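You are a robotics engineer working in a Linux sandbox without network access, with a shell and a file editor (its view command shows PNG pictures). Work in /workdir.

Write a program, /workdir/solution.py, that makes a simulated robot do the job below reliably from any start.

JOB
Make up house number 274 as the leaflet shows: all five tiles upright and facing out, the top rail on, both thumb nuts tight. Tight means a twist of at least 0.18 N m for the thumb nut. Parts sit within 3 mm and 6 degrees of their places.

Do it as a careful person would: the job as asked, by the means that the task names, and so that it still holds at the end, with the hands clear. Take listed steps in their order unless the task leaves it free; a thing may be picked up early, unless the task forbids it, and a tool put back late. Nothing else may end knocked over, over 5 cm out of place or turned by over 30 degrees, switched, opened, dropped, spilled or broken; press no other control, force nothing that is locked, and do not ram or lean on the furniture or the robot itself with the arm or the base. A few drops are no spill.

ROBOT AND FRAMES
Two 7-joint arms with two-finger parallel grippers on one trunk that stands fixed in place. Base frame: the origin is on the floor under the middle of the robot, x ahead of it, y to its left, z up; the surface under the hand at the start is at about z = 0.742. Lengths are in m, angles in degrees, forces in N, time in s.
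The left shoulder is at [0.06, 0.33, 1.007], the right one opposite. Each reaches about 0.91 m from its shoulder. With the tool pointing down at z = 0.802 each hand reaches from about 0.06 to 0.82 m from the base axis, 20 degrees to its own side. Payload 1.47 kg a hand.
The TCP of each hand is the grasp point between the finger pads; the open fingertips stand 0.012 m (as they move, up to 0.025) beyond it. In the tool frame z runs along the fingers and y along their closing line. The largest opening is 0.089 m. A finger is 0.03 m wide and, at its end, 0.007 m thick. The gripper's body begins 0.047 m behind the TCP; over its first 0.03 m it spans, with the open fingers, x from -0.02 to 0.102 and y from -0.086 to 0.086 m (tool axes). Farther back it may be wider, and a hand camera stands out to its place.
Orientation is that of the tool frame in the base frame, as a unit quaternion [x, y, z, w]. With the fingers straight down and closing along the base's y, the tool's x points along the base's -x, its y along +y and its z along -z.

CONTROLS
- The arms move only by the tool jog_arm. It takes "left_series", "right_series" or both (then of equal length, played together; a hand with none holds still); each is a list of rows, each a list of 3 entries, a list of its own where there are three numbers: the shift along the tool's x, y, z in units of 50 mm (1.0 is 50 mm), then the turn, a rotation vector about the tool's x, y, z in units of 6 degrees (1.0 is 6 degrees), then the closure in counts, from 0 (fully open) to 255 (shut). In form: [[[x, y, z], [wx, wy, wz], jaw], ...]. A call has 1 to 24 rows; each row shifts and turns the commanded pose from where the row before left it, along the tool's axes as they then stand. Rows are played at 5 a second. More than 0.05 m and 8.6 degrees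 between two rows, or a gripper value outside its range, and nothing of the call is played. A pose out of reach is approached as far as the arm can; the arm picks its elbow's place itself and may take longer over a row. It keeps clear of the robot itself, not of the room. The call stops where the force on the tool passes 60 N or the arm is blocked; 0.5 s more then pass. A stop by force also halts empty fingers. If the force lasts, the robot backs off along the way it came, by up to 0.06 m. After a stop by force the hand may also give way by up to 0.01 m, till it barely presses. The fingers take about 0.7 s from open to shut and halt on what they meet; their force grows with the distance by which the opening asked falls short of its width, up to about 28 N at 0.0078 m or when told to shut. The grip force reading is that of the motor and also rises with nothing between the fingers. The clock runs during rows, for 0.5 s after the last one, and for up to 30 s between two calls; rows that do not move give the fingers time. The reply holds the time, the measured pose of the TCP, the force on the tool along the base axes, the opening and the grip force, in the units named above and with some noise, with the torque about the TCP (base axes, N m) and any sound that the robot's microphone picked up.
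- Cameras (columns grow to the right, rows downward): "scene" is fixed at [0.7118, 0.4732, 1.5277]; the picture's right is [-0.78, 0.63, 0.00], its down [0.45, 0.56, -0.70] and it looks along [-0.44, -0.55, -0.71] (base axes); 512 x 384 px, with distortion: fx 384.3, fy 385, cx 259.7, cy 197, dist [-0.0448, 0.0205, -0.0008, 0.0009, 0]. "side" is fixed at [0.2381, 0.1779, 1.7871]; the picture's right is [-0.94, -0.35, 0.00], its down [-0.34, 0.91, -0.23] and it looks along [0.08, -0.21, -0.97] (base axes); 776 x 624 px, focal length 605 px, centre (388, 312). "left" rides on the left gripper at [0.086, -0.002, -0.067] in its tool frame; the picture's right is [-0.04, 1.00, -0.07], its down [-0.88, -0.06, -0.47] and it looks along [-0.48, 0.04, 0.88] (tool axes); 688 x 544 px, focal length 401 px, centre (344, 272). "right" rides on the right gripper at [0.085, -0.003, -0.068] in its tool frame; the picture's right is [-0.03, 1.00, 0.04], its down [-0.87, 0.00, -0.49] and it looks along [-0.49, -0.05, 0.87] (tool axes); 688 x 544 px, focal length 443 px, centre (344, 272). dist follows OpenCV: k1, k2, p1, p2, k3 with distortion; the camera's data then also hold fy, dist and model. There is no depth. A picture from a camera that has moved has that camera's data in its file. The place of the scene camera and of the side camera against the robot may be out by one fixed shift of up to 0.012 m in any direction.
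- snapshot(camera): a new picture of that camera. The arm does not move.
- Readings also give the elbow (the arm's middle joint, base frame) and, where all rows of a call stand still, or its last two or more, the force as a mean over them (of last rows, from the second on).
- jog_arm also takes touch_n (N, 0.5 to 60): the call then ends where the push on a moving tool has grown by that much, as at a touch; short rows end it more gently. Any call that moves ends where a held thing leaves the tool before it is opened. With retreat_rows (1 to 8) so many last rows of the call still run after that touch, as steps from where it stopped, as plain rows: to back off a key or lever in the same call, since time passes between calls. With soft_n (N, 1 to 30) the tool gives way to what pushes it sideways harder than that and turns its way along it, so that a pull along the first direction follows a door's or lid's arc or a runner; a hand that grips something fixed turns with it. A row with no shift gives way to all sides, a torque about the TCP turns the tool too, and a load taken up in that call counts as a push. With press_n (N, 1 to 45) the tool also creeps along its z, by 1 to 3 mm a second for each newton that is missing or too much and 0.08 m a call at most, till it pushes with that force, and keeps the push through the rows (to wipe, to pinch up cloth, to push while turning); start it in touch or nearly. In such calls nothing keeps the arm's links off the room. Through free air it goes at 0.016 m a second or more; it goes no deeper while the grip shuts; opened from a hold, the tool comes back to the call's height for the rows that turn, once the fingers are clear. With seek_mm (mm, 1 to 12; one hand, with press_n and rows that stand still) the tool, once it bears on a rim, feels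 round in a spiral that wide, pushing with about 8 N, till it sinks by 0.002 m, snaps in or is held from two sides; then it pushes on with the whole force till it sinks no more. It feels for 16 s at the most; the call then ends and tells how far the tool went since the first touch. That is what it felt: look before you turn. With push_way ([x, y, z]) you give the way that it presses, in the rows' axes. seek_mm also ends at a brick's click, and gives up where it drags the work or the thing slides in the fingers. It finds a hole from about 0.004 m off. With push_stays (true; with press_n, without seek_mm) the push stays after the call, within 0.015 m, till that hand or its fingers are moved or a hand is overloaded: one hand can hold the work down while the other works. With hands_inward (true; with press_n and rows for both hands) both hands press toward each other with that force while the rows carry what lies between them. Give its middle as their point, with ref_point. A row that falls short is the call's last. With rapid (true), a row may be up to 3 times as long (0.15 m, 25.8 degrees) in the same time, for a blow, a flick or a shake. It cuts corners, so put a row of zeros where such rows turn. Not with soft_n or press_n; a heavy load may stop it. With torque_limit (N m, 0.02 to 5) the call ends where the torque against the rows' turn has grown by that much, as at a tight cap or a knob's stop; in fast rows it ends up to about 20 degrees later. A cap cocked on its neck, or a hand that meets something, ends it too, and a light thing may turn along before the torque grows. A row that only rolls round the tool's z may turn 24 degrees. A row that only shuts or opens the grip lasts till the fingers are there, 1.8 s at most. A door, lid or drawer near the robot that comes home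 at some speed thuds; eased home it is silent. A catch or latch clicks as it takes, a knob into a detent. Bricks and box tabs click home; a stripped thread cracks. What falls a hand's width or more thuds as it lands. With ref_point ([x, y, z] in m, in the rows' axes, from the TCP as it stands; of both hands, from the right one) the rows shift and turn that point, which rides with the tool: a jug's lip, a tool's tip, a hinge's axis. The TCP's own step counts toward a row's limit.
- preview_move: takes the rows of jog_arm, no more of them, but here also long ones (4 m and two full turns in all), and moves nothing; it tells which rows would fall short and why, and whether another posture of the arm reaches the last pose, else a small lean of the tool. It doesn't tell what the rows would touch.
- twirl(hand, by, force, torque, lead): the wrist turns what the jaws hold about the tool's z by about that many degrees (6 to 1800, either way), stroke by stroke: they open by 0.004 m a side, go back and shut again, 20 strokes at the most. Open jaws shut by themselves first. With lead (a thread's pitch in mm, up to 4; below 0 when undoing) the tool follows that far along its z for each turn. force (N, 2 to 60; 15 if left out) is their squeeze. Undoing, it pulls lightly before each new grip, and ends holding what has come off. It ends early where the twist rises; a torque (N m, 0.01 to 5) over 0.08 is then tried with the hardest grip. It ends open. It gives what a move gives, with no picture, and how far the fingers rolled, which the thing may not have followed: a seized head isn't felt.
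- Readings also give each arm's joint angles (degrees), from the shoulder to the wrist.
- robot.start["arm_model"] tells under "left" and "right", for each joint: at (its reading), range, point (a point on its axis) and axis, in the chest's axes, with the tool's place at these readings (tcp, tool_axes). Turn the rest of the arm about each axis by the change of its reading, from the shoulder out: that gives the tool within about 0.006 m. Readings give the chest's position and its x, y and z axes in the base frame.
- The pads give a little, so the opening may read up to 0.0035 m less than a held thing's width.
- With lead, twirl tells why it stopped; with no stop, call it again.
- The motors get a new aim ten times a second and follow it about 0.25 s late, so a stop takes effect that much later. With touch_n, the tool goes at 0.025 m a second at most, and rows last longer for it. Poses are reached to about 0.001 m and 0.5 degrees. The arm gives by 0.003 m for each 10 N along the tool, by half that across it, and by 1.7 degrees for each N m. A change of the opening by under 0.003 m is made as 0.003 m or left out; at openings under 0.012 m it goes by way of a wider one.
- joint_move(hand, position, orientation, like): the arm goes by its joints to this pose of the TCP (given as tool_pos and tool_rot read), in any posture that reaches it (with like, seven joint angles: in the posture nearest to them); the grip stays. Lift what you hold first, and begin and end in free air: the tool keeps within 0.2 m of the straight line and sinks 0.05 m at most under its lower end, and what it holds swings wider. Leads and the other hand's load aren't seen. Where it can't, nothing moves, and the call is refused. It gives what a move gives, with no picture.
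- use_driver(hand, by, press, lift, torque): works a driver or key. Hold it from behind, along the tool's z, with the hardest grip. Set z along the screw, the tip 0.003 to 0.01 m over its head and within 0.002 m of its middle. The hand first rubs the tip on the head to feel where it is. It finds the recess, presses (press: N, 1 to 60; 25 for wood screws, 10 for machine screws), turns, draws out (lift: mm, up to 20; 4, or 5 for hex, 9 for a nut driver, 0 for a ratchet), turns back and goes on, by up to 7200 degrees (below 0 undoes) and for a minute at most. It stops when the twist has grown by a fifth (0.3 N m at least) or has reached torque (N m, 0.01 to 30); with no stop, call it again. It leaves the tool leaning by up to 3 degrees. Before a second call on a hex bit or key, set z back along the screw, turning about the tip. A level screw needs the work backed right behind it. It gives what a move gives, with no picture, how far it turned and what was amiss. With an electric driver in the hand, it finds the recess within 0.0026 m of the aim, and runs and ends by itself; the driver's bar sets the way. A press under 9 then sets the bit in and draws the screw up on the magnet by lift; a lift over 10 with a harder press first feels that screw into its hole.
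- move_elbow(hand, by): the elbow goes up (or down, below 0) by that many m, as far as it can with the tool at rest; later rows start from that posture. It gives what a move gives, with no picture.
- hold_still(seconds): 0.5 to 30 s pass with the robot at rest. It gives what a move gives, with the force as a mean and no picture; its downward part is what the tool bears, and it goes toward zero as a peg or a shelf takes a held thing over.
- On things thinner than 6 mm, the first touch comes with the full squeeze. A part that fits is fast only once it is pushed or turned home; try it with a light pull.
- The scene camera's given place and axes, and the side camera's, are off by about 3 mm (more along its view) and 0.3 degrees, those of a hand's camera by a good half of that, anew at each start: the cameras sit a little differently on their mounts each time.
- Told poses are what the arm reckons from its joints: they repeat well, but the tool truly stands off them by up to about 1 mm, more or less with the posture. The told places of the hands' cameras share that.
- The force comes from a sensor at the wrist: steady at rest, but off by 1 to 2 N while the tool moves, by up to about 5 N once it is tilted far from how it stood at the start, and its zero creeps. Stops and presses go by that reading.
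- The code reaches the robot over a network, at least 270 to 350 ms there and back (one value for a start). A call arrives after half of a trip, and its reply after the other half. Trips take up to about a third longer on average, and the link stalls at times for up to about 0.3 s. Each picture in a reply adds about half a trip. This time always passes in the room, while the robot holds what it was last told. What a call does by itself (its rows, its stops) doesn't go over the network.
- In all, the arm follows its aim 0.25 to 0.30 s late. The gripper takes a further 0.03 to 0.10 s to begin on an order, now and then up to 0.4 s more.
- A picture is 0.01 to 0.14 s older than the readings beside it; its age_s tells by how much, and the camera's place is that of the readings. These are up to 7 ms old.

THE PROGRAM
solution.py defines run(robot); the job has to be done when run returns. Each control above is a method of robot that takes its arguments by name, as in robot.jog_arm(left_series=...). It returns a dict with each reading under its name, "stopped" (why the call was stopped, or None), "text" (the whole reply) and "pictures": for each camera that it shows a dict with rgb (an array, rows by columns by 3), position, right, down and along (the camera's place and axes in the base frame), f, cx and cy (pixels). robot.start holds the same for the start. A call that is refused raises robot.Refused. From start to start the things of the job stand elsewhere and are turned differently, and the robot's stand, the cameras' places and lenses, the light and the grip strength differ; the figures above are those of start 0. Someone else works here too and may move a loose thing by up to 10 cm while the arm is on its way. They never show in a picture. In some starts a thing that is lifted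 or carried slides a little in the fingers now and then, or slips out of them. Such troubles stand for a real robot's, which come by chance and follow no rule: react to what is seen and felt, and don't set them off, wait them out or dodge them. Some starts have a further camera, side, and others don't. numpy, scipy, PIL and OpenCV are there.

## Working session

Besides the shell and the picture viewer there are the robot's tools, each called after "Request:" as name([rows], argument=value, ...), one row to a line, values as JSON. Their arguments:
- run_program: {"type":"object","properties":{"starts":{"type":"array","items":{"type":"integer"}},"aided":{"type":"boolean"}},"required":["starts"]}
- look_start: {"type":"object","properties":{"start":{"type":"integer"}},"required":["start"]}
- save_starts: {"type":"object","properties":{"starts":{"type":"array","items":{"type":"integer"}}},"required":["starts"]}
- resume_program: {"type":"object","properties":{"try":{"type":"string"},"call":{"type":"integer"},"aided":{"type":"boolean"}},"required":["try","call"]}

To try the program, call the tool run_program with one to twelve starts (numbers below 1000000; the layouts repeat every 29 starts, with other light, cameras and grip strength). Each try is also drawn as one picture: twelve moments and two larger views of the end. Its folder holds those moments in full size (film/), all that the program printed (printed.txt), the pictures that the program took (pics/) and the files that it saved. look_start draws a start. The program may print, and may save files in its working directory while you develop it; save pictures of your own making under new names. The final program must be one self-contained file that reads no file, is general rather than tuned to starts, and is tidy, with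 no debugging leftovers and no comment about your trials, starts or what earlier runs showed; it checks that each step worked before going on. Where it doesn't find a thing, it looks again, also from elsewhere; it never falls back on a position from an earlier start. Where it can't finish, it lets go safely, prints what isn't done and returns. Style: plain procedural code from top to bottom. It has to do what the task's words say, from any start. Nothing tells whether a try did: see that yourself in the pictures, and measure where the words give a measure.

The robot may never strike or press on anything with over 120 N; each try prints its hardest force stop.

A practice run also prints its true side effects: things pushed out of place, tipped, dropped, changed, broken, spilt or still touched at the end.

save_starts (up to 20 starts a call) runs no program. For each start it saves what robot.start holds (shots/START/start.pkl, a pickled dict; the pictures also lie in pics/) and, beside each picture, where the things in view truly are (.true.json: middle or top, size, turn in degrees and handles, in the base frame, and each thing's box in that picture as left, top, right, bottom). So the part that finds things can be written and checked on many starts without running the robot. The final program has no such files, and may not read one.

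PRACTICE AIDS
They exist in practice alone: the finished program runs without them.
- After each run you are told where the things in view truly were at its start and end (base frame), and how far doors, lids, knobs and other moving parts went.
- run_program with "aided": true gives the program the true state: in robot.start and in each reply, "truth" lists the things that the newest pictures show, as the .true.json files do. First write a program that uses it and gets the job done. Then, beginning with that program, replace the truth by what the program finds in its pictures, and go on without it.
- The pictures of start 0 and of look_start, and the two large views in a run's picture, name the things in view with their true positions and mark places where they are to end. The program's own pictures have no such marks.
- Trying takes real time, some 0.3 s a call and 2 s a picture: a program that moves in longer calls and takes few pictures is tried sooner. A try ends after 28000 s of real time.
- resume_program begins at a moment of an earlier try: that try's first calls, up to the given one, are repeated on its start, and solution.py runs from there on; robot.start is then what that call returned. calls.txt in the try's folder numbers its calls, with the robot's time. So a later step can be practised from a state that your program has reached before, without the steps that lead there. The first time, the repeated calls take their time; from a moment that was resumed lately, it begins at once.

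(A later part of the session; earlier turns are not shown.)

```bash
cd /workdir && cat parts/30_shapes.py parts/45_move.py
```

```text
# ---------------------------------------------------------------- shapes of the parts

def inside(boxes, points, margin=0.0):
    low, high = boxes[:, :, 0] - margin, boxes[:, :, 1] + margin
    return ((points[:, None] > low) & (points[:, None] < high)).all(2).any(1)


def box_edges(boxes, count):
    """The real edges of joined boxes, each as rows of point, tangent and the two adjoining normals."""
    edges = []
    for box, axis, i, j in itertools.product(boxes, range(3), (0, 1), (0, 1)):
        along, a, b = np.roll(np.eye(3), -axis, 0)
        length = np.ptp(box[axis])
        steps = np.linspace(box[axis, 0] + MM, box[axis, 1] - MM, count or int(length / (1.5 * MM)) * (length > 4 * MM))
        points = steps[:, None] * along + a * box[:, i] + b * box[:, j]
        filled = sum(inside(boxes, points + 0.15 * MM * (p * a + q * b)) for p in (-1, 1) for q in (-1, 1))
        edges.append([(point, along, (2 * i - 1) * a, (2 * j - 1) * b) for point in points[filled == 1]])
        edges.append([(point, along, 0 * a, 0 * b) for point in points[filled == 3]])
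    return edges


def spokes(count):
    return np.array([turn_about(Z, 360 * k / count) @ X for k in range(count)])


def ring(x, z, radius, cap, wall):
    """Four arcs round an upright axis; cap and wall are the signs of the adjoining faces' normals."""
    return [[((x * X + z * Z + radius * spoke) * MM, np.cross(Z, spoke), cap * Z, spoke if wall else cap * Z)
             for spoke in arc] for arc in np.split(spokes(4 * int(radius) + 8), 4)]


def line(start, end):
    """An edge that shows from every side."""
    return [[(point * MM, unit(np.subtract(end, start)), Z, -Z)
             for point in np.linspace(start, end, int(norm(np.subtract(end, start))) + 4)]]


def as_boxes(spans):
    return np.sort(np.array(spans, float).reshape(-1, 3, 2)) * MM


def shape(spans, outlines=(), bulk=(), count=0):
    """spans: boxes in mm whose edges show, by count points each if given; bulk: boxes that only hide and obstruct."""
    boxes = as_boxes(spans)
    edges = box_edges(boxes, count) + list(outlines)
    return {"edges": np.array([row for edge in edges for row in edge]),
            "numbers": np.array([number for number, edge in enumerate(edges) for _ in edge]),
            "boxes": np.concatenate([boxes, as_boxes(bulk)])}


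def both_ends(*spans):
    return [(side * x0, side * x1, *rest) for x0, x1, *rest in spans for side in (-1, 1)]


# Sizes are nominal, in mm; the whole kit shares one scale, which is measured. x runs along a part,
# y from its front to its back. A tile's origin is its middle, any other part's the middle of its foot.
BAYS = (-112, -56, 0, 56, 112)
SLOTS = (-108, -36, 36, 108)
STUDS = (-150, 150)
BAY_FLOOR, BAY_RIM, POST_TOP, STUD_TOP = 24, 81.5, 104, 122
RAIL_LIP, RAIL_TOP = 3, 11
SLOT_FLOOR, SLOT_RIM = 7, 21

TILE = shape([(-24.85, 24.85, -4, 4, -39.85, 39.85)], count=24)
HOLDER = shape([(-144, 144, -27.9, 27.9, 0, 20.4)])
FRAME = shape([(-180, 180, -35, 35, 0, 11.4), *both_ends((140.4, 180, -35, 35, 11.4, 39.4)),
               (-142.3, 142.3, -8.7, 8.7, 11.4, 24.5), (-142.3, 142.3, 4.7, 7.4, 24.5, 81.3),
               (-142.3, 142.3, -7.3, -5.3, 24.5, 26.6),
               *both_ends((142.3, 157.8, -7.8, 7.8, 11.4, 103.8),
                          *[(x - 1.9, x + 1.9, -5.3, 4.7, 24.5, 81.3) for x in (28, 84, 140)],
                          *[(x - 4.9, x + 4.9, -7.3, -5.3, 26.6, 81.3) for x in (28, 84, 140)])],
              bulk=both_ends((147, 153, -3, 3, POST_TOP, STUD_TOP)))
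RAIL = shape([(-160, 160, -10, 10, 3, 10.9)], ring(-150, 10.6, 3.55, 1, 0) + ring(150, 10.6, 3.55, 1, 0),
             [(-139, 139, -9.5, 9.5, 0, 3), (-48, 48, -2.5, 2.5, 11, 37)])
NUT = shape([], ring(0, 12.8, 12.7, 1, 1) + ring(0, 3.8, 12.7, -1, 1) + ring(0, 12.8, 3.1, 1, 0) + ring(0, 0, 6, -1, 1),
            [(-x, x, -y, y, 4, 12.5) for x, y in ((11.5, 5), (8.8, 8.8), (5, 11.5))])
# The ways in which a dropped part may rest: the patch that it covers, the height of its origin and its turn from upright.
TILE.update(yaws=range(0, 180, 22), restings=[((80, 50, 10), 4, np.array([Z, X, Y])), ((80, 16, 30), 25, turn_about(Y, 90)),
                                              ((50, 16, 50), 44, np.eye(3))])
RAIL.update(yaws=(0,), restings=[((320, 20, 15), 0, np.eye(3))])
NUT.update(yaws=range(0, 360, 45), restings=[((24, 24, 12), 0, np.eye(3)), ((24, 14, 18), 12.5, turn_about(X, 90))])
LEAFLET_LEAN = 30
LEAFLET = shape([(-210, 210, 0, 3, 0, 297)])
EASEL = shape([], bulk=[(-230, 230, -4, 30, -10, 315)])
FINGER = shape([], line((-14.7, 0.1, -26), (-14.7, 0.1, -5)) + line((-11, 0.1, -0.86), (11, 0.1, -0.86))
               + line((16, 7, -20), (16, 7, -4)) + line((14.93, 3.2, -1), (14.93, 6.4, -1)),
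               [(-14.5, 14.5, 0.2, 6.8, -38, -1), (-9, 9, 7, 13, -38, -7), (-15, 15, 1, 20, -70, -38),
                (-9, 9, 10, 37, -70, -52), (-7, 7, 10, 51, -100, -63)])
PALM = shape([], bulk=[(-22, 24, -52, 52, -77, -46), (-30, 32, -52, 52, -120, -77), (-46, 46, -55, 55, -300, -110),
                       (-60, -24, -20, 20, -120, -76), (30, 100, -22, 22, -135, -85),
                       (68, 103, -26, 26, -77, -52), (68, 118, -26, 26, -105, -77)])
FOREARM = shape([], bulk=[(-350, 50, -65, 65, -55, 55)])
SLAB = shape([], bulk=[(-500, 1500, -1500, 1500, -100, 0)])


# ---------------------------------------------------------------- moving among the things

def everything(*but):
    return [body for body in world["things"] if not any(body is item for item in but)]


def of_shape(outline):
    return [body for body in world["things"] if body["shape"] is outline]


def solids(bodies):
    """Middles and half axes of the bodies' boxes in the base frame."""
    placed = [(placement(body), body["shape"]["boxes"]) for body in bodies]
    return (np.concatenate([apply(matrix, boxes.mean(2)) for matrix, boxes in placed]),
            np.concatenate([np.diff(boxes) / 2 * matrix[:3, :3].T for matrix, boxes in placed]))


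def clearance(movers, obstacles):
    """A lower bound, by separating axes, of the movers' distance from the obstacles and the table."""
    table = {"shape": SLAB, "pose": pose(world["table"] * Z)}
    (a, a_axes), (b, b_axes) = solids(movers), solids([table, *obstacles])
    i, j = np.nonzero((np.abs(a[:, None] - b) < np.abs(a_axes).sum(1)[:, None] + np.abs(b_axes).sum(1) + 0.04).all(2))
    both = np.concatenate([a_axes[i], b_axes[j]], 1)
    ways = unit(np.concatenate([both, np.cross(a_axes[i][:, :, None], b_axes[j][:, None]).reshape(-1, 9, 3)], 1))
    apart = np.abs(ways @ (a[i] - b[j])[..., None])[..., 0] - np.abs(ways @ both.transpose(0, 2, 1)).sum(2)
    return np.where(norm(ways) > 0.99, apart, -1).max(1).min(initial=0.04)


def gripper(hand, target, opening):
    joint = wrist(hand, target)
    forearm = pose(rig[hand]["shoulder"] + joint, turn_about(Z, heading(joint)))
    return fingers({"tool": target, "opening": opening}) + [{"shape": PALM, "scale": 1.0, "pose": target},
                                                            {"shape": FOREARM, "scale": 1.0, "pose": forearm}]


def room(hand, target):
    """The clearance that the hand, with what it holds, would have at the target."""
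    held = rig[hand]["held"]
    load = [dict(held, pose=target @ inverse(tool(hand)) @ held["pose"])] if held else []
    return clearance(gripper(hand, target, max(width(hand), rig[hand]["opening"])) + load, everything(held))


def aloft(hand, target, level, back=0.0):
    """The target raised to a level, and drawn toward the shoulder by back or as far as the reach demands."""
    inward = -unit(wrist(hand, target) * (X + Y))
    target = shifted(target, (level - target[2, 3]) * Z + back * inward * (slack(hand, target) < 0.25))
    drawn = [shifted(target, step * inward) for step in np.arange(0, 0.3, 0.005)]
    return next((place for place in drawn if slack(hand, place) > 0.02), target)


def travel(hand, target):
    """Goes to the target by the lowest route that keeps clear of everything; tells whether it got there.

    A part is carried low, and away from the table's edge before it is raised.
    """
    ends = [(end, room(hand, end) - 2 * MM) for end in (tool(hand), target)]
    low = rig[hand]["held"] or gap(tool(hand), target)[0] < 0.08
    top = max(tool(hand)[2, 3], target[2, 3], 0 if low else world["table"] + 0.15)
    inward = world["frame"]["pose"][:3, 1] if rig[hand]["held"] else Z
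    routes = [[]] + [[shifted(tool(hand), 0.05 * inward + rise * Z)] for rise in (0.01, 0.04, 0.08)] if low else []
    routes += [[aloft(hand, end, top + rise, back) for end, _ in ends]
               for rise in (0, 0.04, 0.08, 0.14, 0.2, 0.28) if top + rise < 1.25 for back in (0, 0.09)]
    best, most = None, -np.inf
    for route in routes:
        poses = path(hand, route + [target])
        spare = min(room(hand, step) - min(0.02, *(free + 0.25 * gap(step, end)[0] for end, free in ends))
                    for step in poses)
        spare = min(spare, *(slack(hand, step) for step in poses))
        if spare > most:
            best, most = poses, spare
        if spare > 0:
            break
    if most < -0.016 or follow(hand, best):
        return False
    raise_elbow(hand)
    return np.all(np.less(gap(tool(hand), target), (0.006, 2.5)))


def resting(hand):
    side = 1 if hand == "left" else -1
    return pose(rig[hand]["shoulder"] + [0.22, side * 0.15, 0.11], pointing(side * 20))


def park(hand):
    for _ in range(2):
        if gap(tool(hand), resting(hand))[0] > 0.02:
            travel(hand, resting(hand))


def get_ready(hand, opening):
    """Clears the way for an empty hand, and unwinds its arm if the shoulder or the wrist has flipped over."""
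    park(other(hand))
    if np.any(np.abs(reading(hand, "joint angles")[[0, 2, 4]]) > (145, 125, 115)):
        park(hand)
        if room(hand, tool(hand)) > 0.03 and tool(hand)[2, 3] > world["table"] + 0.25:
            with contextlib.suppress(rig["robot"].Refused):
                call("joint_move", hand=hand, position=resting(hand)[:3, 3].tolist(), like=EASY_POSTURE,
                     orientation=Rotation.from_matrix(resting(hand)[:3, :3]).as_quat().tolist())
    rig[hand]["opening"] = opening


def viewpoints(hands, point, toward, distance):
    """Hands and free poses from which they see the point, as nearly as may be from that direction."""
    options = []
    leans = [(0, 0), (-15, 0), (15, 0), (30, 0), (45, 0), (25, 70), (25, -70)]
    for hand, yaw, (lean, way), far in itertools.product(hands, range(-150, 151, 30), leans, (1, 1.3, 1.8)):
        outward = heading(point - rig[hand]["shoulder"])
        rotation = pointing(outward + yaw, lean, outward + way)
        ray = rotation @ mount(hand)[:3, :3] @ unit(Z - 0.15 * Y)
        target = pose(point - far * distance * ray - rotation @ mount(hand)[:3, 3], rotation)
        cost = (angle_between(-ray, toward) / 14) ** 2 + 5 * far + np.dot(gap(tool(hand), target), (2, 0.006))
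        options.append((cost + strain(hand, target), hand, target))
    for cost, hand, target in sorted(options, key=lambda option: option[0]):
        if cost < np.inf and room(hand, target) > 0.025:
            yield hand, target


def look_at(point, toward, distance, hands=HANDS):
    for hand, target in itertools.islice(viewpoints(hands, point, toward, distance), 4):
        get_ready(hand, OPEN)
        if travel(hand, target):
            return photo(hand)
    raise RuntimeError("no hand gets to a place from which it could see the parts")
```

```bash
cd /workdir && cat parts/60_plan.py
```

```text
# ---------------------------------------------------------------- choosing a hold

def grip(low, yaw, lean, across, spare, cost=0.0, cant=0, along=0, steady=True):
    """A way to hold a part: the tool's pose in the part's axes, the fingers' lowest corner at the height low.

    across is the part's width between the pads and spare what they open beyond it; all lengths in mm.
    A hold that is not steady only serves to get a part out of a tight spot.
    """
    across *= MM * world["scale"]
    slant = np.radians(lean)
    tip = np.array([along + 11 * np.sin(2 * slant), 0, low * world["scale"] + 15 * abs(np.sin(slant)) + 0.3 * abs(cant)])
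    hold = pose(rotation=turn_about(Z, yaw)) @ pose(tip * MM, turn_about(X, cant) @ pointing(0, lean))
    return {"hold": hold @ pose(-tip_reach(across) * Z), "width": across, "opening": across + spare * MM,
            "steady": steady, "cost": cost + (lean / 28) ** 2 + (cant / 2.5) ** 2 + (along / 25) ** 2}


def carried(body):
    return any(rig[hand]["held"] is body for hand in HANDS)


def fallen(body):
    return body["shape"] is TILE and body["pose"][2, 2] < 0.8 and not carried(body)


def side_by_side(first, second):
    """Whether two hands have room to hold a body in these ways at once."""
    one, two = (gripper("left", shifted(way["hold"], 2 * Z), way["opening"])[:3] for way in (first, second))
    return 65 < angle_between(first["hold"][:3, 2], second["hold"][:3, 2]) < 115 and clearance(one, two) > 0.012


def rescue_grips(tile):
    """Holds from above on a fallen tile; those out of which the other hand can take it by its top are steady."""
    ways, tops = [], [grip(12, half, lean, 8, 18) for half in (0, 180) for lean in (-40, 0, 40)]
    for base in Rotation.create_group("O").as_matrix():
        length, across, height = np.abs(base.T) @ (50, 8, 80)
        spare = min(10, OPEN / MM - across * world["scale"])
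        for lean, side in itertools.product((-20, 0, 20, 40), (-1, 0, 1)) if tile["pose"][2, :3] @ base[:, 2] > 0.55 else ():
            way = grip(max(height / 2 - 24, 2 - height / 2), 0, lean, across, spare, across / 20, 0, side * max(length / 2 - 20, 0))
            way["hold"] = pose(rotation=base) @ way["hold"]
            ways.append(dict(way, steady=any(side_by_side(way, top) for top in tops)))
    return ways


def grips(body):
    if fallen(body):
        return rescue_grips(body)
    if body["shape"] is TILE:
        return [grip(low + up, yaw + half, lean, across, spare, cost + up / 8)
                for low, yaw, across, spare, cost in ((12.5, 0, 8, 18, 0), (16, 90, 50, 8, 2))
                for up in (0, 8) for half in (0, 180) for lean in range(-60, 61, 10)]
    if body["shape"] is RAIL:
        return [grip(2, 0, lean, 20, 9, 0, cant, along)
                for lean in range(-30, 61, 15) for cant in range(-9, 10, 3) for along in range(-50, 51, 25)] + [
            grip(low, 0, lean, across, 6, cost, cant, along, False) for lean in (-15, 15, 45) for cant in range(-24, 25, 6)
            for low, across, cost, spots in ((2, 20, 0, (-50, 0, 50)), (2, 20, 30, (-100, 100)), (16, 4, 40, (0,)))
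            for along in spots]
    return [grip(2, 0, lean, 25, 12) for lean in range(-30, 61, 10)] + [grip(1, 0, 60, 25, 12, 8, along=-9)] + [
        grip(1.7, 0, lean, 25, 8, 0, cant, along, False)
        for lean in (-20, -10, 0, 10, 25, 45) for cant in (-15, 0, 15) for along in (-6, 0, 6)]


def alike(body, matrix):
    """All poses in which the part is the same as in this one."""
    step = 15 if body["shape"] is NUT else 180 if body["shape"] is RAIL else 360
    return [matrix @ pose(rotation=turn_about(Z, yaw)) for yaw in range(0, 360, step)]


def fits(hand, target, opening, body, margin=6 * MM):
    """Whether the gripper has room at the target, apart from the body that it is to hold."""
    parts = gripper(hand, target, opening)
    return clearance(parts[:2], everything(body)) > 1.2 * MM and clearance(parts[2:], everything(body)) > margin


def easiest(body, way, place, last=False):
    """How the hand best holds the body at a place: the cost, the body's pose and the height of letting go."""
    if last and not way["steady"]:
        return np.inf, None, 0
    hand, is_tile = way["hand"], body["shape"] is TILE
    places = alike(body, place)
    steps = [(0, 0), (0.03, 0), (0.09, 0)] if is_tile else [(0, 0), (0.035, 0)]
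    if last and body["shape"] is NUT:
        steps += [(0, -60)]
    targets = [[shifted(matrix, rise * Z) @ pose(rotation=turn_about(Z, yaw)) @ way["hold"] for rise, yaw in steps]
               for matrix in places]
    costs = [max(strain(hand, target) for target in row) for row in targets]
    opening, margin = way["width"] + 5 * MM if last else way["opening"], (6 if way["steady"] else 3) * MM
    for index in np.argsort(costs)[:np.isfinite(costs).sum()]:
        for drop in np.arange(0, 0.041, 0.004) if last and is_tile else (0,):
            if all(fits(hand, shifted(target, max(drop - rise, 0) * Z), opening, body, margin)
                   for target, (rise, _) in zip(targets[index], steps)):
                return costs[index] + 60 * drop, places[index], drop
    return np.inf, None, 0


def bay(index):
    return on_part(world["frame"], BAYS[index], -0.3, BAY_FLOOR + 40)


def base_under(seat):
    """The frame or the holder to which a tile's seat belongs."""
    return min([world["frame"], *of_shape(HOLDER)], key=lambda body: norm((inverse(body["pose"]) @ seat)[:2, 3] * [1, 10]))


def table_places(body):
    """Free places for a body on the table before the frame; a tile lies flat there."""
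    lyings = [pose()]
    if body["shape"] is TILE:
        flat = turn_about(X, np.copysign(90, body["pose"][2, 1]))
        lyings = [pose(0.004 * Z, turn_about(Z, yaw) @ flat) for yaw in range(0, 360, 90)]
    places = [on_part(world["frame"], x, y, 0) @ lying for x in (-40, 40, -120, 120, -200, 200) for y in (-90, -115) for lying in lyings]
    return [place for place in places if clearance([dict(body, pose=shifted(place, 0.009 * Z))], everything(body)) > 0.008]


def free_seats(tile):
    seats = [on_part(holder, x, 0, SLOT_FLOOR + 40) for holder in of_shape(HOLDER) for x in SLOTS]
    return [seat for seat in seats + [bay(index) for index in range(len(BAYS))]
            if all(gap(seat, item["pose"])[0] > 0.03 for item in everything(tile))]


def stopovers(body):
    """Free places where a body can be set down for a new hold."""
    if body["shape"] is not TILE or fallen(body):
        return table_places(body)
    return [place for seat in free_seats(body) for place in (seat, half_turned(seat))]


def meeting(body, way):
    """Where above the table a hand best takes a body from the other hand: the cost and the body's pose."""
    best = (np.inf, None, 0)
    if way["hand"] != body["move"]["hand"] and side_by_side(body["move"], way):
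        both = {item["hand"]: item["hold"] for item in (body["move"], way)}
        left, right = (both[hand][:3, 2] for hand in HANDS)
        square = unit(np.array([np.cross(left, right), right - left, -left - right]))
        for x, y, swing in itertools.product((-150, -50, 50, 150), (-70, -130), (-25, 0, 25)):
            place = pose(on_part(world["frame"], x, y, 180)[:3, 3], turn_about(Z, swing) @ square)
            cost = sum(strain(hand, place @ hold) + 500 * (0.04 - room(hand, place @ hold)) for hand, hold in both.items())
            best = min(best, (cost + (swing / 25) ** 2 + (place[1, 3] / 0.1) ** 2, place, 0), key=lambda option: option[0])
    return best


def plan(body, goal):
    """The first of the moves, each in one hold, that take a body to its goal most easily.

    A fallen tile is to be handed to the other hand, so its last move has no goal.
    """
    ways = [dict(way, hand=hand) for way in grips(body) for hand in HANDS]
    tolls = np.array([way["cost"] + 5 * body.get("failed", []).count(index) + 14 for index, way in enumerate(ways)])
    table = [[meeting(body, way) if carried(body) else easiest(body, way, body["pose"]) for way in ways],
             [(0, None, 0) if fallen(body) and way["steady"] else easiest(body, way, goal, True) for way in ways]]
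    if min(toll + start[0] + end[0] for toll, start, end in zip(tolls, *table)) > 28:
        table += [[easiest(body, way, place) for way in ways] for place in stopovers(body)]
    costs = np.array([[entry[0] for entry in row] for row in table])
    legs = costs[:, None] + costs + tolls
    totals = legs[0, 1:] + shortest_path(legs.min(2), indices=1)[1:, None]
    stop, index = np.unravel_index(totals.argmin(), totals.shape)
    _, end, drop = table[stop + 1][index]
    return dict(ways[index], index=index, cost=totals.min(), start=table[0][index][1], goal=end, drop=drop, last=stop == 0)


def plan_strokes(nut, descent):
    """The hold, its first pose and the angle of the strokes with which a nut is run down most quickly."""
    best = {"cost": np.inf}
    for way, hand in itertools.product([way for way in grips(nut) if way["steady"]], HANDS):
        places = alike(nut, nut["pose"])
        costs = np.array([strain(hand, place @ way["hold"]) for place in places])
        for index in np.flatnonzero(np.isfinite(costs)):
            if not fits(hand, shifted(places[index] @ way["hold"], -descent * Z), way["opening"], nut):
                costs[index] = np.inf
        for count, index in itertools.product(range(2, 13, 2), range(len(places))):
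            cost = way["cost"] + costs[np.arange(index - count, index + 1)].max() + 60 / count
            if cost < best["cost"]:
                best = dict(way, hand=hand, cost=cost, start=places[index], angle=15 * count)
    if best["cost"] == np.inf:
        raise RuntimeError("no hand has room to turn it")
    return best
```

```bash
cd /workdir && cat parts/62_track.py
```

```text
# ---------------------------------------------------------------- keeping track of the parts

def refit(body, views, sigmas, pivot=np.zeros(3), screens=(), slides=(0,)):
    """The pose near a body's expected one that the pictures bear out best; notes how well as its fit."""
    others, best = [*everything(body), *screens], {"fit": -1}
    for breadth, slide in itertools.product((0, 1, 3), slides):
        start = shifted(body["pose"], -slide * Z)
        trial = dict(body, pose=start)
        if breadth:
            search(trial, views, breadth * sigmas, others, pivot)
        refine(trial, views, max(breadth, 1) * sigmas / 2, others, pivot, (6, 4, 3), start)
        trial["fit"] = agreement(trial, views, others)
        if trial["fit"] > best["fit"] + 0.05 + 0.02 * breadth:
            best = trial
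        if best["fit"] > 0.7:
            break
    body["fit"] = best["fit"]
    return best["pose"]


def move_with_tiles(body, matrix):
    for tile in of_shape(TILE):
        if tile["holder"] is body:
            tile["pose"] = matrix @ inverse(body["pose"]) @ tile["pose"]
    body["pose"] = matrix


def still_there(body, views, least=0.4):
    """Refits a resting body to new pictures; False if they don't show it about where it was."""
    up = np.round(np.abs(body["pose"][2, :3]))
    matrix = refit(body, views, spread(*(2 - 1.5 * up), *(1.5 * up + X if body["shape"] is TILE else 0.7 * up)))
    near = gap(matrix, body["pose"])[0] < 0.012
    if near and body["fit"] > max(least, 0.4):
        move_with_tiles(body, matrix)
    return near and body["fit"] > least


def see_in_hand(body, move, view):
    """Refits a held body; between the pads it can only slide and pivot."""
    hand, closing = move["hand"], np.round(np.abs(move["hold"][:3, 1]))
    sigmas = spread(*(2.5 - 2.2 * closing), *(0.3 + 2.2 * closing))
    screens = [] if view["hand"] == hand else gripper(hand, tool(hand), width(hand))
    if body["shape"] is RAIL:
        sigmas[[0, 3]] = 4 * MM if screens else 1e-7, 0.005 + abs(move["hold"][2, 1])
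    slides = np.arange(0, 0.025, 0.006) if screens and body["shape"] is TILE else (0,)
    matrix = refit(body, [view], sigmas, apply(move["hold"], (tip_reach(move["width"]) - 8 * MM) * Z), screens, slides)
    if body["fit"] > 0.4:
        body["pose"] = matrix


def show(body, move):
    """Holds a body before the other hand's camera, over the table, to see how it has slid in the fingers."""
    hand, helper = move["hand"], other(move["hand"])
    toward = 90 if hand == "left" else -90
    square = turn_about(Z, -90 - heading(move["hold"][:3, 1])) @ move["hold"][:3, :3]
    options = []
    for x, y, swing, slant in itertools.product((-150, -50, 50, 150), (-60, -140, -220), (-25, 0, 25), (-20, 20)):
        target = pose(on_part(world["frame"], x, y, 240)[:3, 3], turn_about(Z, swing + slant) @ square)
        rotation = pointing(swing - toward, 30, swing + toward)
        post = pose(target[:3, 3] - 0.03 * Z - rotation @ apply(mount(helper), 0.33 * Z), rotation)
        cost = strain(hand, target) + strain(helper, post) - 500 * (room(hand, target) + room(helper, post))
        options.append((cost + (swing / 25) ** 2 + (y / 200) ** 2 + (x / 200) ** 2, target, post))
    _, target, post = min(options, key=lambda option: option[0])
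    rig[helper]["opening"] = OPEN
    if travel(hand, target) and travel(helper, post):
        see_in_hand(body, move, photo(helper))
    park(helper)


def is_home(body, seat):
    """Looks from the front, if need be from several sides, whether a part is on its seat; a tile must show its face there."""
    for aside in (0, 0.6, -0.6):
        view = look_at(seat[:3, 3], unit(world["frame"]["pose"][:3, :3] @ [aside, -1, 0.9]), 0.28)
        if body["shape"] is TILE:
            likeness, name = face_seen(seat, [view], [])
            if likeness > 0.7 and name == body["face"]:
                return True
        elif gap(refit(body, [view], spread(1, 0.7, 2, 0, 0.3, 0.3)), seat)[0] < 0.005 and body["fit"] > 0.33:
            return True
    return False


def likeliest_place(body, views):
    """The body as the pictures show it best, apart from the other known ones; None if they don't show it."""
    known, world["things"] = world["things"], everything(body)
    outline, raised = body["shape"], body["pose"][2, 3] > world["table"] + 0.02
    found = [fitted(outline, body["pose"], views, spread(2, 2, 2 * raised, 0, 0, 1), holder=body.get("holder"))]
    if outline is TILE:
        found += [fitted(TILE, seat, views, spread(1, 1, 1, 1, 0, 1), holder=base_under(seat)) for seat in free_seats(body)]
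    else:
        found += (find_holders if outline is HOLDER else find_rails if outline is RAIL else find_nuts)(views)
    found = ([item for item in found if item["fit"] > (0.72 if outline is TILE else 0.55)]
             or [item for item in find_dropped(outline, views, body["pose"]) if item["fit"] > (0.55 if outline is RAIL else 0.67)])
    world["things"] = known
    return max(found, key=lambda item: item["fit"], default=None)


def twin_seen(body, matrix, views):
    """Of the poses with the same outline, the one that fits what is seen of a tile's face and is nearest to the last."""
    options = []
    for axis in (0 * Z, Z, X, Y) if "face" in body else (0 * Z, Z):
        twin = matrix @ pose(rotation=turn(np.pi * axis))
        likeness, name = face_seen(twin, views, everything(body)) if "face" in body else (0, "")
        options.append((-likeness if name else -0.7, gap(twin, body["pose"])[1], twin))
    return min(options, key=lambda option: option[:2])[2]


def inspect(body):
    """Looks closely from two sides at how a part lies."""
    aside = body["pose"][:3, int(abs(body["pose"][2, 1]) < 0.7)] * (X + Y)
    views = [look_at(body["pose"][:3, 3], unit(side * aside + Z), 0.22) for side in (0.7, -0.7)]
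    matrix = twin_seen(body, refit(body, views, spread(*[2] * 3, *[0.5 if body["shape"] is RAIL else 3] * 3)), views)
    if body["fit"] > 0.4:
        body["pose"] = shifted(matrix, max(-clearance([dict(body, pose=matrix)], []), world["table"] - matrix[2, 3], 0) * Z)
    return body["fit"] > 0.4


def find_again(body):
    """Looks over the whole table for a part that is not where it was, and notes what else has been moved."""
    for shift in OVERVIEW_SHIFTS:
        views = overview(shift)
        on_table = [item for item in of_shape(HOLDER) + of_shape(RAIL) + of_shape(NUT)
                    if item is not body and item["pose"][2, 3] < world["table"] + 0.02]
        for item in on_table + [body]:
            found = likeliest_place(item, views)
            if found:
                move_with_tiles(item, twin_seen(item, found["pose"], views))
                item["holder"] = found.get("holder")
        if found and ("dropped" not in found and body["shape"] is not TILE or inspect(body)):
            return
    raise RuntimeError("it is not to be seen anywhere")
```

```bash
cd /workdir && cat parts/65_handle.py
```

```text
# ---------------------------------------------------------------- handling a part

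def holds(move):
    return -4.5 * MM < width(move["hand"]) - move["width"] < 3 * MM


def way_out(target):
    """The way up between the pads, with the tool at the target."""
    return unit(Z - target[2, 1] * target[:3, 1])


def reach_for(body, move):
    """Brings the open fingers round a resting body, looking on the way; tells whether they got there."""
    hand = move["hand"]
    body["pose"] = move["start"]
    get_ready(hand, move["opening"])
    target = body["pose"] @ move["hold"]
    if not (travel(hand, aloft(hand, target, target[2, 3] + 0.055)) and still_there(body, [photo(hand)])):
        return False
    for rise in (0.033, 0):
        target = shifted(body["pose"] @ move["hold"], rise * way_out(target))
        glide(hand, target, 0.005, touch_n=6)
        if gap(tool(hand), target)[0] > 0.004 or not still_there(body, [photo(hand)], 0.25):
            return False
    settle(hand, body["pose"] @ move["hold"])
    return True


def meet(body, move):
    """Brings the open fingers round a body that the other hand holds out; tells whether they got there."""
    hand, giver = move["hand"], other(move["hand"])
    rig[hand]["opening"] = move["opening"]
    park(hand)
    if not travel(giver, move["start"] @ inverse(body["pose"]) @ tool(giver)):
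        return False
    target = body["pose"] @ move["hold"]
    if travel(hand, target @ pose(-0.1 * Z)):
        glide(hand, target, 0.005, touch_n=6)
    return gap(tool(hand), target)[0] < 0.006


def take(body, move):
    """Takes hold of the body as the move says and gets it clear; tells whether the hand has it."""
    hand, handed = move["hand"], carried(body)
    if not (meet if handed else reach_for)(body, move):
        return False
    set_jaws(hand, 0)
    if not holds(move):
        return False
    height = 0.075 if body.get("holder") is world["frame"] else 0.035
    off_centre = (inverse(tool(hand)) @ body["pose"] @ move["hold"])[1, 3]
    body.update(pose=shifted(body["pose"], -off_centre * tool(hand)[:3, 1]), holder=None, move=move)
    rig[hand]["held"] = body
    if handed:
        let_go(other(hand), -tool(other(hand))[:3, 2])
        park(other(hand))
    else:
        lift(hand, height, 0.009)
    return holds(move)


def let_go(hand, way=None):
    rig[hand]["held"] = None
    set_jaws(hand, rig[hand]["opening"] or max(width(hand) + 7 * MM, 14 * MM))
    glide(hand, shifted(aim(hand), 0.04 * way_out(aim(hand)) if way is None else 0.08 * way), 0.012)


def over(body, move, rise):
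    """The tool's pose that brings the held body straight above its goal."""
    return shifted(move["goal"] @ inverse(body["pose"]) @ tool(move["hand"]), rise * Z)


def line_up(body, move, rise):
    """Brings the held body's foot exactly above its goal. A tile is seen only edge on, so it is not refitted."""
    hand, is_tile = move["hand"], body["shape"] is TILE
    if not is_tile:
        see_in_hand(body, move, photo(hand))
    settle(hand, over(body, move, rise), apply(inverse(tool(hand)) @ body["pose"], -40 * MM * Z * is_tile))
    return holds(move)


def above_goal(body, move):
    return body["pose"][2, 3] - move["goal"][2, 3]


def sink(body, move, rise, stride, touch):
    """Lowers the held body till it is rise above its goal or touches; returns how high it is then."""
    glide(move["hand"], shifted(aim(move["hand"]), (rise - above_goal(body, move)) * Z), stride, touch_n=touch)
    return above_goal(body, move)


def feel_in(body, move, rim):
    """Lowers the held body past a rim, giving way to the chamfers, at its goal or at places just round it."""
    hand = move["hand"]
    for along, across in ((0, 0), (3, 0), (-3, 0), (0, 2), (0, -2)):
        probe = dict(move, goal=move["goal"] @ pose(np.array([along, across, 0]) * MM))
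        if not line_up(body, probe, rim + 0.008):
            return False
        if sink(body, move, rim - 0.012, 0.002, 4) > rim - 0.009:
            press_down(hand, 7, [aim(hand)] * 8, soft_n=1.5)
        height = above_goal(body, move)
        if height < rim - 0.005:
            return True
        lift(hand, 0.018, 0.006)
        if height > rim + 0.003:
            break
    return False


def set_tile(tile, move):
    """Lowers a held tile into a bay of the frame or a slot of a holder; returns where it rests, or None."""
    hand, seat, base = move["hand"], move["goal"], base_under(move["goal"])
    rim = (BAY_RIM - BAY_FLOOR if base is world["frame"] else SLOT_RIM - SLOT_FLOOR) * MM * world["scale"]
    if not (travel(hand, over(tile, move, rim + 0.04)) and line_up(tile, move, rim + 0.02)):
        return None
    seen = dict(base)
    refine(seen, [photo(hand)], spread(*(1.5 * np.abs(move["hold"][:2, 1])), 0.3, 0, 0, 0.05), everything(base))
    if not feel_in(tile, dict(move, goal=seen["pose"] @ inverse(base["pose"]) @ seat), rim):
        return None
    sink(tile, move, move["drop"], 0.005, 6)
    tile["holder"] = base
    return seat


def set_on_table(body, move):
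    arrived = travel(move["hand"], over(body, move, 0.035)) and line_up(body, move, 0.02)
    return move["goal"] if arrived and sink(body, move, -0.002, 0.002, 4) < 0.008 else None


def set_aside(body, move):
    return (set_tile if body["shape"] is TILE and move["goal"][2, 2] > 0.9 else set_on_table)(body, move)


def set_rail(rail, move):
    """Lowers the held rail over both studs and presses it down on the posts."""
    hand, tips = move["hand"], (STUD_TOP - POST_TOP) * MM * world["scale"]
    if not (travel(hand, over(rail, move, tips + 0.022)) and line_up(rail, move, tips + 0.016) and feel_in(rail, move, tips)):
        return None
    press_down(hand, 8, [aim(hand)] * 12, soft_n=2)
    if above_goal(rail, move) < 0.004:
        return move["goal"]
    glide(hand, shifted(aim(hand), 0.04 * Z), 0.003, soft_n=2)
    return None


def set_nut(nut, move):
    """Sets the held nut on its stud and turns it till a light pull shows that the thread has taken."""
    hand, rail = move["hand"], of_shape(RAIL)[0]
    tip = (STUD_TOP - POST_TOP + RAIL_LIP - RAIL_TOP) * MM * world["scale"]
    views = []
    for aside in (-15, 15):
        if not travel(hand, move["goal"] @ pose(np.array([-40, aside, 32]) * MM) @ move["hold"]):
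            return None
        views.append(photo(hand))
    seat = inverse(rail["pose"]) @ move["goal"]
    still_there(rail, views)
    move = dict(move, goal=rail["pose"] @ seat)
    for attempt in range(3):
        if not (travel(hand, over(nut, move, tip + 0.015)) and line_up(nut, move, tip + 0.004)):
            return None
        free = reading(hand, "contact_force")[2]
        missed = sink(nut, move, tip - 0.005, 0.001, 3) > tip - 0.0018 or attempt
        press_down(hand, 5, [aim(hand)] * 4, **({"seek_mm": 3 + attempt} if missed else {"soft_n": 2}))
        press_down(hand, 4, [spun(aim(hand), nut["pose"][:3, 3], -angle) for angle in range(5, 61, 5)], torque_limit=0.25)
        caught = glide(hand, shifted(aim(hand), 0.013 * Z), 0.001, touch_n=7) or reading(hand, "contact_force")[2] < free - 2
        if caught and holds(move):
            sink(nut, move, tip - 0.008, 0.001, 5)
            return shifted(move["goal"], (tip - 0.002) * Z)
    return None


def deliver(body, move, set_down):
    """Sets the held body down and lets go of it. If it won't go in, the other hand looks at how it is held."""
    for attempt in range(4):
        if attempt and holds(move):
            show(body, move)
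        rest = set_down(body, move) if holds(move) else None
        if rest is not None:
            let_go(move["hand"])
            body["pose"] = rest
            return True
    return False


def put_down(body, move):
    """Sets the held body down at the easiest free place."""
    _, place, _ = min([(np.inf, None, 0)] + [easiest(body, move, place) for place in stopovers(body)], key=lambda option: option[0])
    return place is not None and deliver(body, dict(move, goal=place, drop=0), set_aside)


def bring(body, goal, set_in_place):
    """Takes a body to its goal, by way of other places or the other hand where one hold won't do, and anew after a mishap."""
    for _ in range(16):
        move = plan(body, goal)
        if move["cost"] == np.inf:
            raise RuntimeError("no hand can take it to its place")
        taken = take(body, move)
        if taken and (move["goal"] is None or deliver(body, move, set_in_place if move["last"] else set_aside)):
            if move["last"] and not carried(body):
                return
            continue
        body.setdefault("failed", []).append(move["index"])
        if not taken:
            let_go(move["hand"])
        elif put_down(body, move):
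            continue
        if carried(body) and not holds(body["move"]):
            let_go(body["move"]["hand"])
        if not carried(body):
            find_again(body)
    raise RuntimeError("it does not go into its place")


def run_down(nut, seat, twist):
    """Turns a started nut stroke by stroke; tells whether three strokes in a row ended at the twist asked for."""
    move = plan_strokes(nut, nut["pose"][2, 3] - seat[2, 3] - 0.002)
    hand, stops = move["hand"], 0
    if reach_for(nut, move):
        centre = nut["pose"][:3, 3]
        glide(hand, shifted(aim(hand), (seat[2, 3] + 0.002 - centre[2]) * Z), 0.003, touch_n=6)
        rapid = bool(angle_between(move["hold"][:3, 2], -Z) < 15)
        step = 15 if rapid else 7.5
        stroke = [spun(aim(hand), centre, -angle) for angle in np.arange(0, move["angle"] + 1, step)]
        for _ in range(3200 // move["angle"] + 4):
            rig[hand]["opening"] = 0
            slowly = [spun(aim(hand), centre, -angle) for angle in np.arange(1.5, 31, 1.5)]
            stopped = follow(hand, [aim(hand)] + (slowly if stops else stroke[1:]), torque_limit=twist, rapid=rapid and not stops)
            stops = stops + 1 if stopped and holds(move) else 0
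            if stops == 3 or not holds(move):
                break
            rig[hand]["opening"] = move["opening"]
            reached = int(gap(aim(hand), stroke[0])[1] / step - 0.01)
            follow(hand, [aim(hand)] + stroke[reached::-1], rapid=rapid)
        nut["pose"] = shifted(nut["pose"], (seat[2, 3] - centre[2]) * Z)
    let_go(hand)
    return stops == 3
```

```bash
cd /workdir && cat parts/70_job.py dev/x_log.py dev/x_1.py dev/x_slip.py dev/mock2.py
```

```text
# ---------------------------------------------------------------- the steps of the leaflet

def fit_part(body, seat, set_in_place):
    for _ in range(3):
        bring(body, seat, set_in_place)
        if not is_home(body, seat):
            find_again(body)
        if any(np.all(np.less(gap(body["pose"], place), (0.004, 6))) for place in alike(body, seat)):
            return
    raise RuntimeError("it is not seen to sit in its place")


def fit_tile(index):
    tiles = [tile for tile in of_shape(TILE) if tile.get("face") == NUMBER[index] and tile["holder"] is not world["frame"]]
    fit_part(min(tiles, key=lambda tile: plan(tile, bay(index))["cost"]), bay(index), set_tile)


def fit_rail(index):
    rail = of_shape(RAIL)[index]
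    if not still_there(rail, [look_at(rail["pose"][:3, 3], Z, 0.3)], 0.5):
        find_again(rail)
    fit_part(rail, on_part(world["frame"], 0, 0, POST_TOP - RAIL_LIP), set_rail)


def fit_nut(index):
    stud = on_part(world["frame"], STUDS[index], 0, POST_TOP)
    loose = [nut for nut in of_shape(NUT) if nut["pose"][2, 3] < world["table"] + 0.05]
    nut = min(loose, key=lambda item: gap(item["pose"], stud)[0])
    for twist in TWISTS:
        seat = min((on_part(of_shape(RAIL)[0], x, 0, RAIL_TOP) for x in STUDS), key=lambda end: gap(end, stud)[0])
        if gap(nut["pose"], seat)[0] > 0.02:
            bring(nut, seat, set_nut)
        if run_down(nut, seat, twist) and is_home(nut, seat):
            return
        find_again(nut)
    raise RuntimeError("it does not come tight")


def clear_away():
    """Sets down what a hand still holds and takes both hands away from the work."""
    for hand in HANDS:
        held = rig[hand]["held"]
        if held:
            for place in table_places(held)[:1]:
                travel(hand, shifted(tool(hand), place[:3, 3] + 0.12 * Z - held["pose"][:3, 3]))
            glide(hand, shifted(aim(hand), (world["table"] - held["pose"][2, 3]) * Z), 0.005, touch_n=4)
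            let_go(hand)
    for hand in HANDS:
        park(hand)


def run(robot):
    set_up(robot)
    steps = [("the left sprig tile", fit_tile, 0), ("the right sprig tile", fit_tile, 4),
             ("tile 2", fit_tile, 1), ("tile 7", fit_tile, 2), ("tile 4", fit_tile, 3), ("the top rail", fit_rail, 0),
             ("the left thumb nut", fit_nut, 0), ("the right thumb nut", fit_nut, 1)]
    done = 0
    try:
        read_tiles(survey())
        for _, fit, index in steps:
            fit(index)
            done += 1
        print("Done: the five tiles and the rail are in place, and both nuts are tight.")
    except RuntimeError as trouble:
        print(f"Not done: {', '.join(step[0] for step in steps[done:])}. Stopped at the first of these: {trouble}.")
    clear_away()
import time as _time
_logf = open("log.txt", "w")
_depth = [0]
_t0 = _time.time()
_n = [0]
_beat = [_time.process_time()]
_LIMIT = [1500]
def _watch():
    import os, sys, faulthandler
    for _ in range(100000):
        _ev.wait(2)
        if _time.process_time() - _beat[0] > 240 or _time.time() - _t0 > _LIMIT[0]:
            _logf.write("WATCHDOG\n"); _logf.flush(); faulthandler.dump_traceback(_logf); os._exit(3)
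import threading as _th
_ev = _th.Event()
_th.Thread(target=_watch, daemon=True).start()
def _fmt(v):
    if isinstance(v, np.ndarray):
        if v.shape == (4, 4):
            R = v[:3, :3]
            up = R[:, 2] * (1 if R[2, 2] > 0 else -1)
            return "<%.1f %.1f %.1f y%.1f t%.1f@%d>" % (*(v[:3, 3] * 1000), heading(R[:, 0]), angle_between(up, Z), heading(R[:, 2]))
        return str(np.round(v, 4).tolist()) if v.size < 8 else "arr"
        if "shape" in v:
            n = [k for k in ("TILE", "HOLDER", "FRAME", "RAIL", "NUT", "EASEL") if globals()[k] is v["shape"]]
            return "%s%s%s%s" % (n[0] if n else "?", v.get("face", ""), _fmt(v["pose"]), " fit%.2f" % v["fit"] if "fit" in v else "")
        if "rgb" in v: return "view%s" % v.get("n", "")
        return "{" + " ".join("%s=%s" % (k, _fmt(x)) for k, x in v.items()) + "}"
    if isinstance(v, (list, tuple)): return "[" + ", ".join(_fmt(x) for x in v[:6]) + ("..%d" % len(v) if len(v) > 6 else "") + "]"
    if isinstance(v, float): return "%.4g" % v
    if callable(v): return v.__name__
    return str(v)
def log(*a):
    _logf.write("%s%s\n" % (" " * _depth[0], " ".join(_fmt(x) for x in a))); _logf.flush()
def _wrap(name):
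    f = globals()[name]
    def g(*a, **k):
        log(">" + name, *a, *([k] if k else []), "  [t%.0f r%.0f]" % (rig["readings"]["time_s"], _time.time() - _t0)); _depth[0] += 1
        try: r = f(*a, **k)
        finally: _depth[0] -= 1
        log("<" + name, r, *[x for x in a if isinstance(x, dict) and "shape" in x])
        return r
    globals()[name] = g
_call = call
def call(control, **k):
    _beat[0] = _time.process_time()
    try: r = _call(control, **k)
    except Exception as e:
        _n[0] += 1; log("#%d" % _n[0], control, "REFUSED", str(e)[:200]); raise
    _n[0] += 1
    h = k.get("hand") or k.get("camera") or ("left" if "left_series" in k else "right")
    o = {a: (len(b) if "series" in a else b) for a, b in k.items()}
    if "left_tool_pos" in r:
        extra = [l for l in r["text"].split("\n") if not l.startswith(("left_", "right_", "time_s", "chest", "left joints allow", "right joints allow"))]
        log("#%d" % _n[0], control, o, tool(h), "w%.1f" % (width(h) * 1000), "F", np.round(reading(h, "contact_force"), 1), "T", np.round(reading(h, "ft_torque"), 2), "q", np.round(reading(h, "joint angles")).astype(int), "|".join(extra)[:400])
    else: log("#%d" % _n[0], control, o, r["text"][:300] if control != "snapshot" else "")
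    return r
_photo = photo
_meta = {}
def photo(hand):
    import pickle, copy
    v = _photo(hand); v["n"] = _n[0]
    names = {id(globals()[k]): k for k in ("TILE", "HOLDER", "FRAME", "RAIL", "NUT", "EASEL")}
    idx = {id(b): i for i, b in enumerate(world["things"])}
    _meta[_n[0]] = dict(hand=hand, opening=v["opening"], scale=world["scale"], table=world["table"], trims={h: rig[h]["trim"] for h in HANDS}, mounts={h: rig[h]["mount"] for h in HANDS},
        held={h: idx.get(id(rig[h]["held"])) for h in HANDS}, asked={h: rig[h]["opening"] for h in HANDS},
        things=[{k: (names[id(x)] if k == "shape" else idx.get(id(x)) if k == "holder" else copy.deepcopy(x)) for k, x in b.items()} for b in world["things"]])
    pickle.dump(_meta, open("meta.pkl", "wb"))
    return v
for _name in "survey find_frame find_holders find_rails find_nuts find_leaflet look_at travel read_tiles plan plan_strokes take reach_for find_again set_tile set_rail set_nut set_on_table run_down fit_tile fit_rail fit_nut line_up still_there see_in_hand see_seat sink show deliver likeliest_place inspect meet put_down is_home push_home check_work".split():
    if _name in globals(): _wrap(_name)
cv2.setNumThreads(1)
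_LIMIT[0] = 4500
_slip = {"arm": None}
_call2 = call
def call(control, **k):
    "practice only: opens the jaws once during a carry, after so many rows"
    h = "left" if "left_series" in k else "right"
    if control == "jog_arm" and _slip["arm"] is not None and rig[h]["held"] and len(k) == 1:
        rows = k[h + "_series"]
        if _slip["arm"] < len(rows):
            n = _slip["arm"]; _slip["arm"] = None
            c = int(255 * (1 - (width(h) + 0.008) / OPEN))
            log("INJECT", rig[h]["held"])
            _call2(control, **{h + "_series": (rows[:n] + [[r[0], r[1], c] for r in rows[n:n + 2]] + [[[0, 0, 0], [0, 0, 0], c]] * 2)[:24]})
            r = _call2(control, **{h + "_series": [[[0, 0, 0], [0, 0, 0], 255]] * 2})
            r["stopped"] = "the held thing left the tool"
            return r
        _slip["arm"] -= len(rows)
    return _call2(control, **k)
"logic smoke test: stubbed vision, random stops and failures"
from synth import *
from mock import Mock
import collections
cv2.setNumThreads(1)
C=collections.Counter()
for n in 'show find_again set_on_table set_aside clear_away run_down is_home set_rail set_nut set_tile'.split():
    def w(f,n=n):
        def g(*a,**k):C[n]+=1;return f(*a,**k)
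        return g
    setattr(S,n,w(getattr(S,n)))
set_up=S.set_up
for a in sys.argv[1:]:
    s=int(a);rng=np.random.default_rng(s);S.set_up=set_up;synth(s%29);m=Mock(s%29,'/workdir/runs/007_start0');S.rig['robot']=m
    j=m.jog_arm
    def jog(j=j,**k):
        r=j(**k)
        if rng.random()<(.8 if 'torque_limit' in k or k.get('touch_n')==7 else .03):r['stopped']='x'
        for h in S.HANDS:
            if k.get('press_n')==8 and h+'_series' in k:r[h+'_tool_pos']=r[h+'_tool_pos']-[0,0,.006]
        return r
    m.jog_arm=jog
    S.set_up=S.survey=S.read_tiles=S.search=S.refine=lambda *a,**k:None
    S.agreement=lambda *a:.8 if rng.random()<.9 else .1
    S.holds=lambda m:rng.random()<.985
    S.face_seen=lambda M,*a:(.9,min(S.of_shape(S.TILE),key=lambda t:S.gap(t['pose'],M)[0])['face'])
    S.patches=lambda *a,**k:[]
    S.run(m);print(dict(C),flush=True)
```

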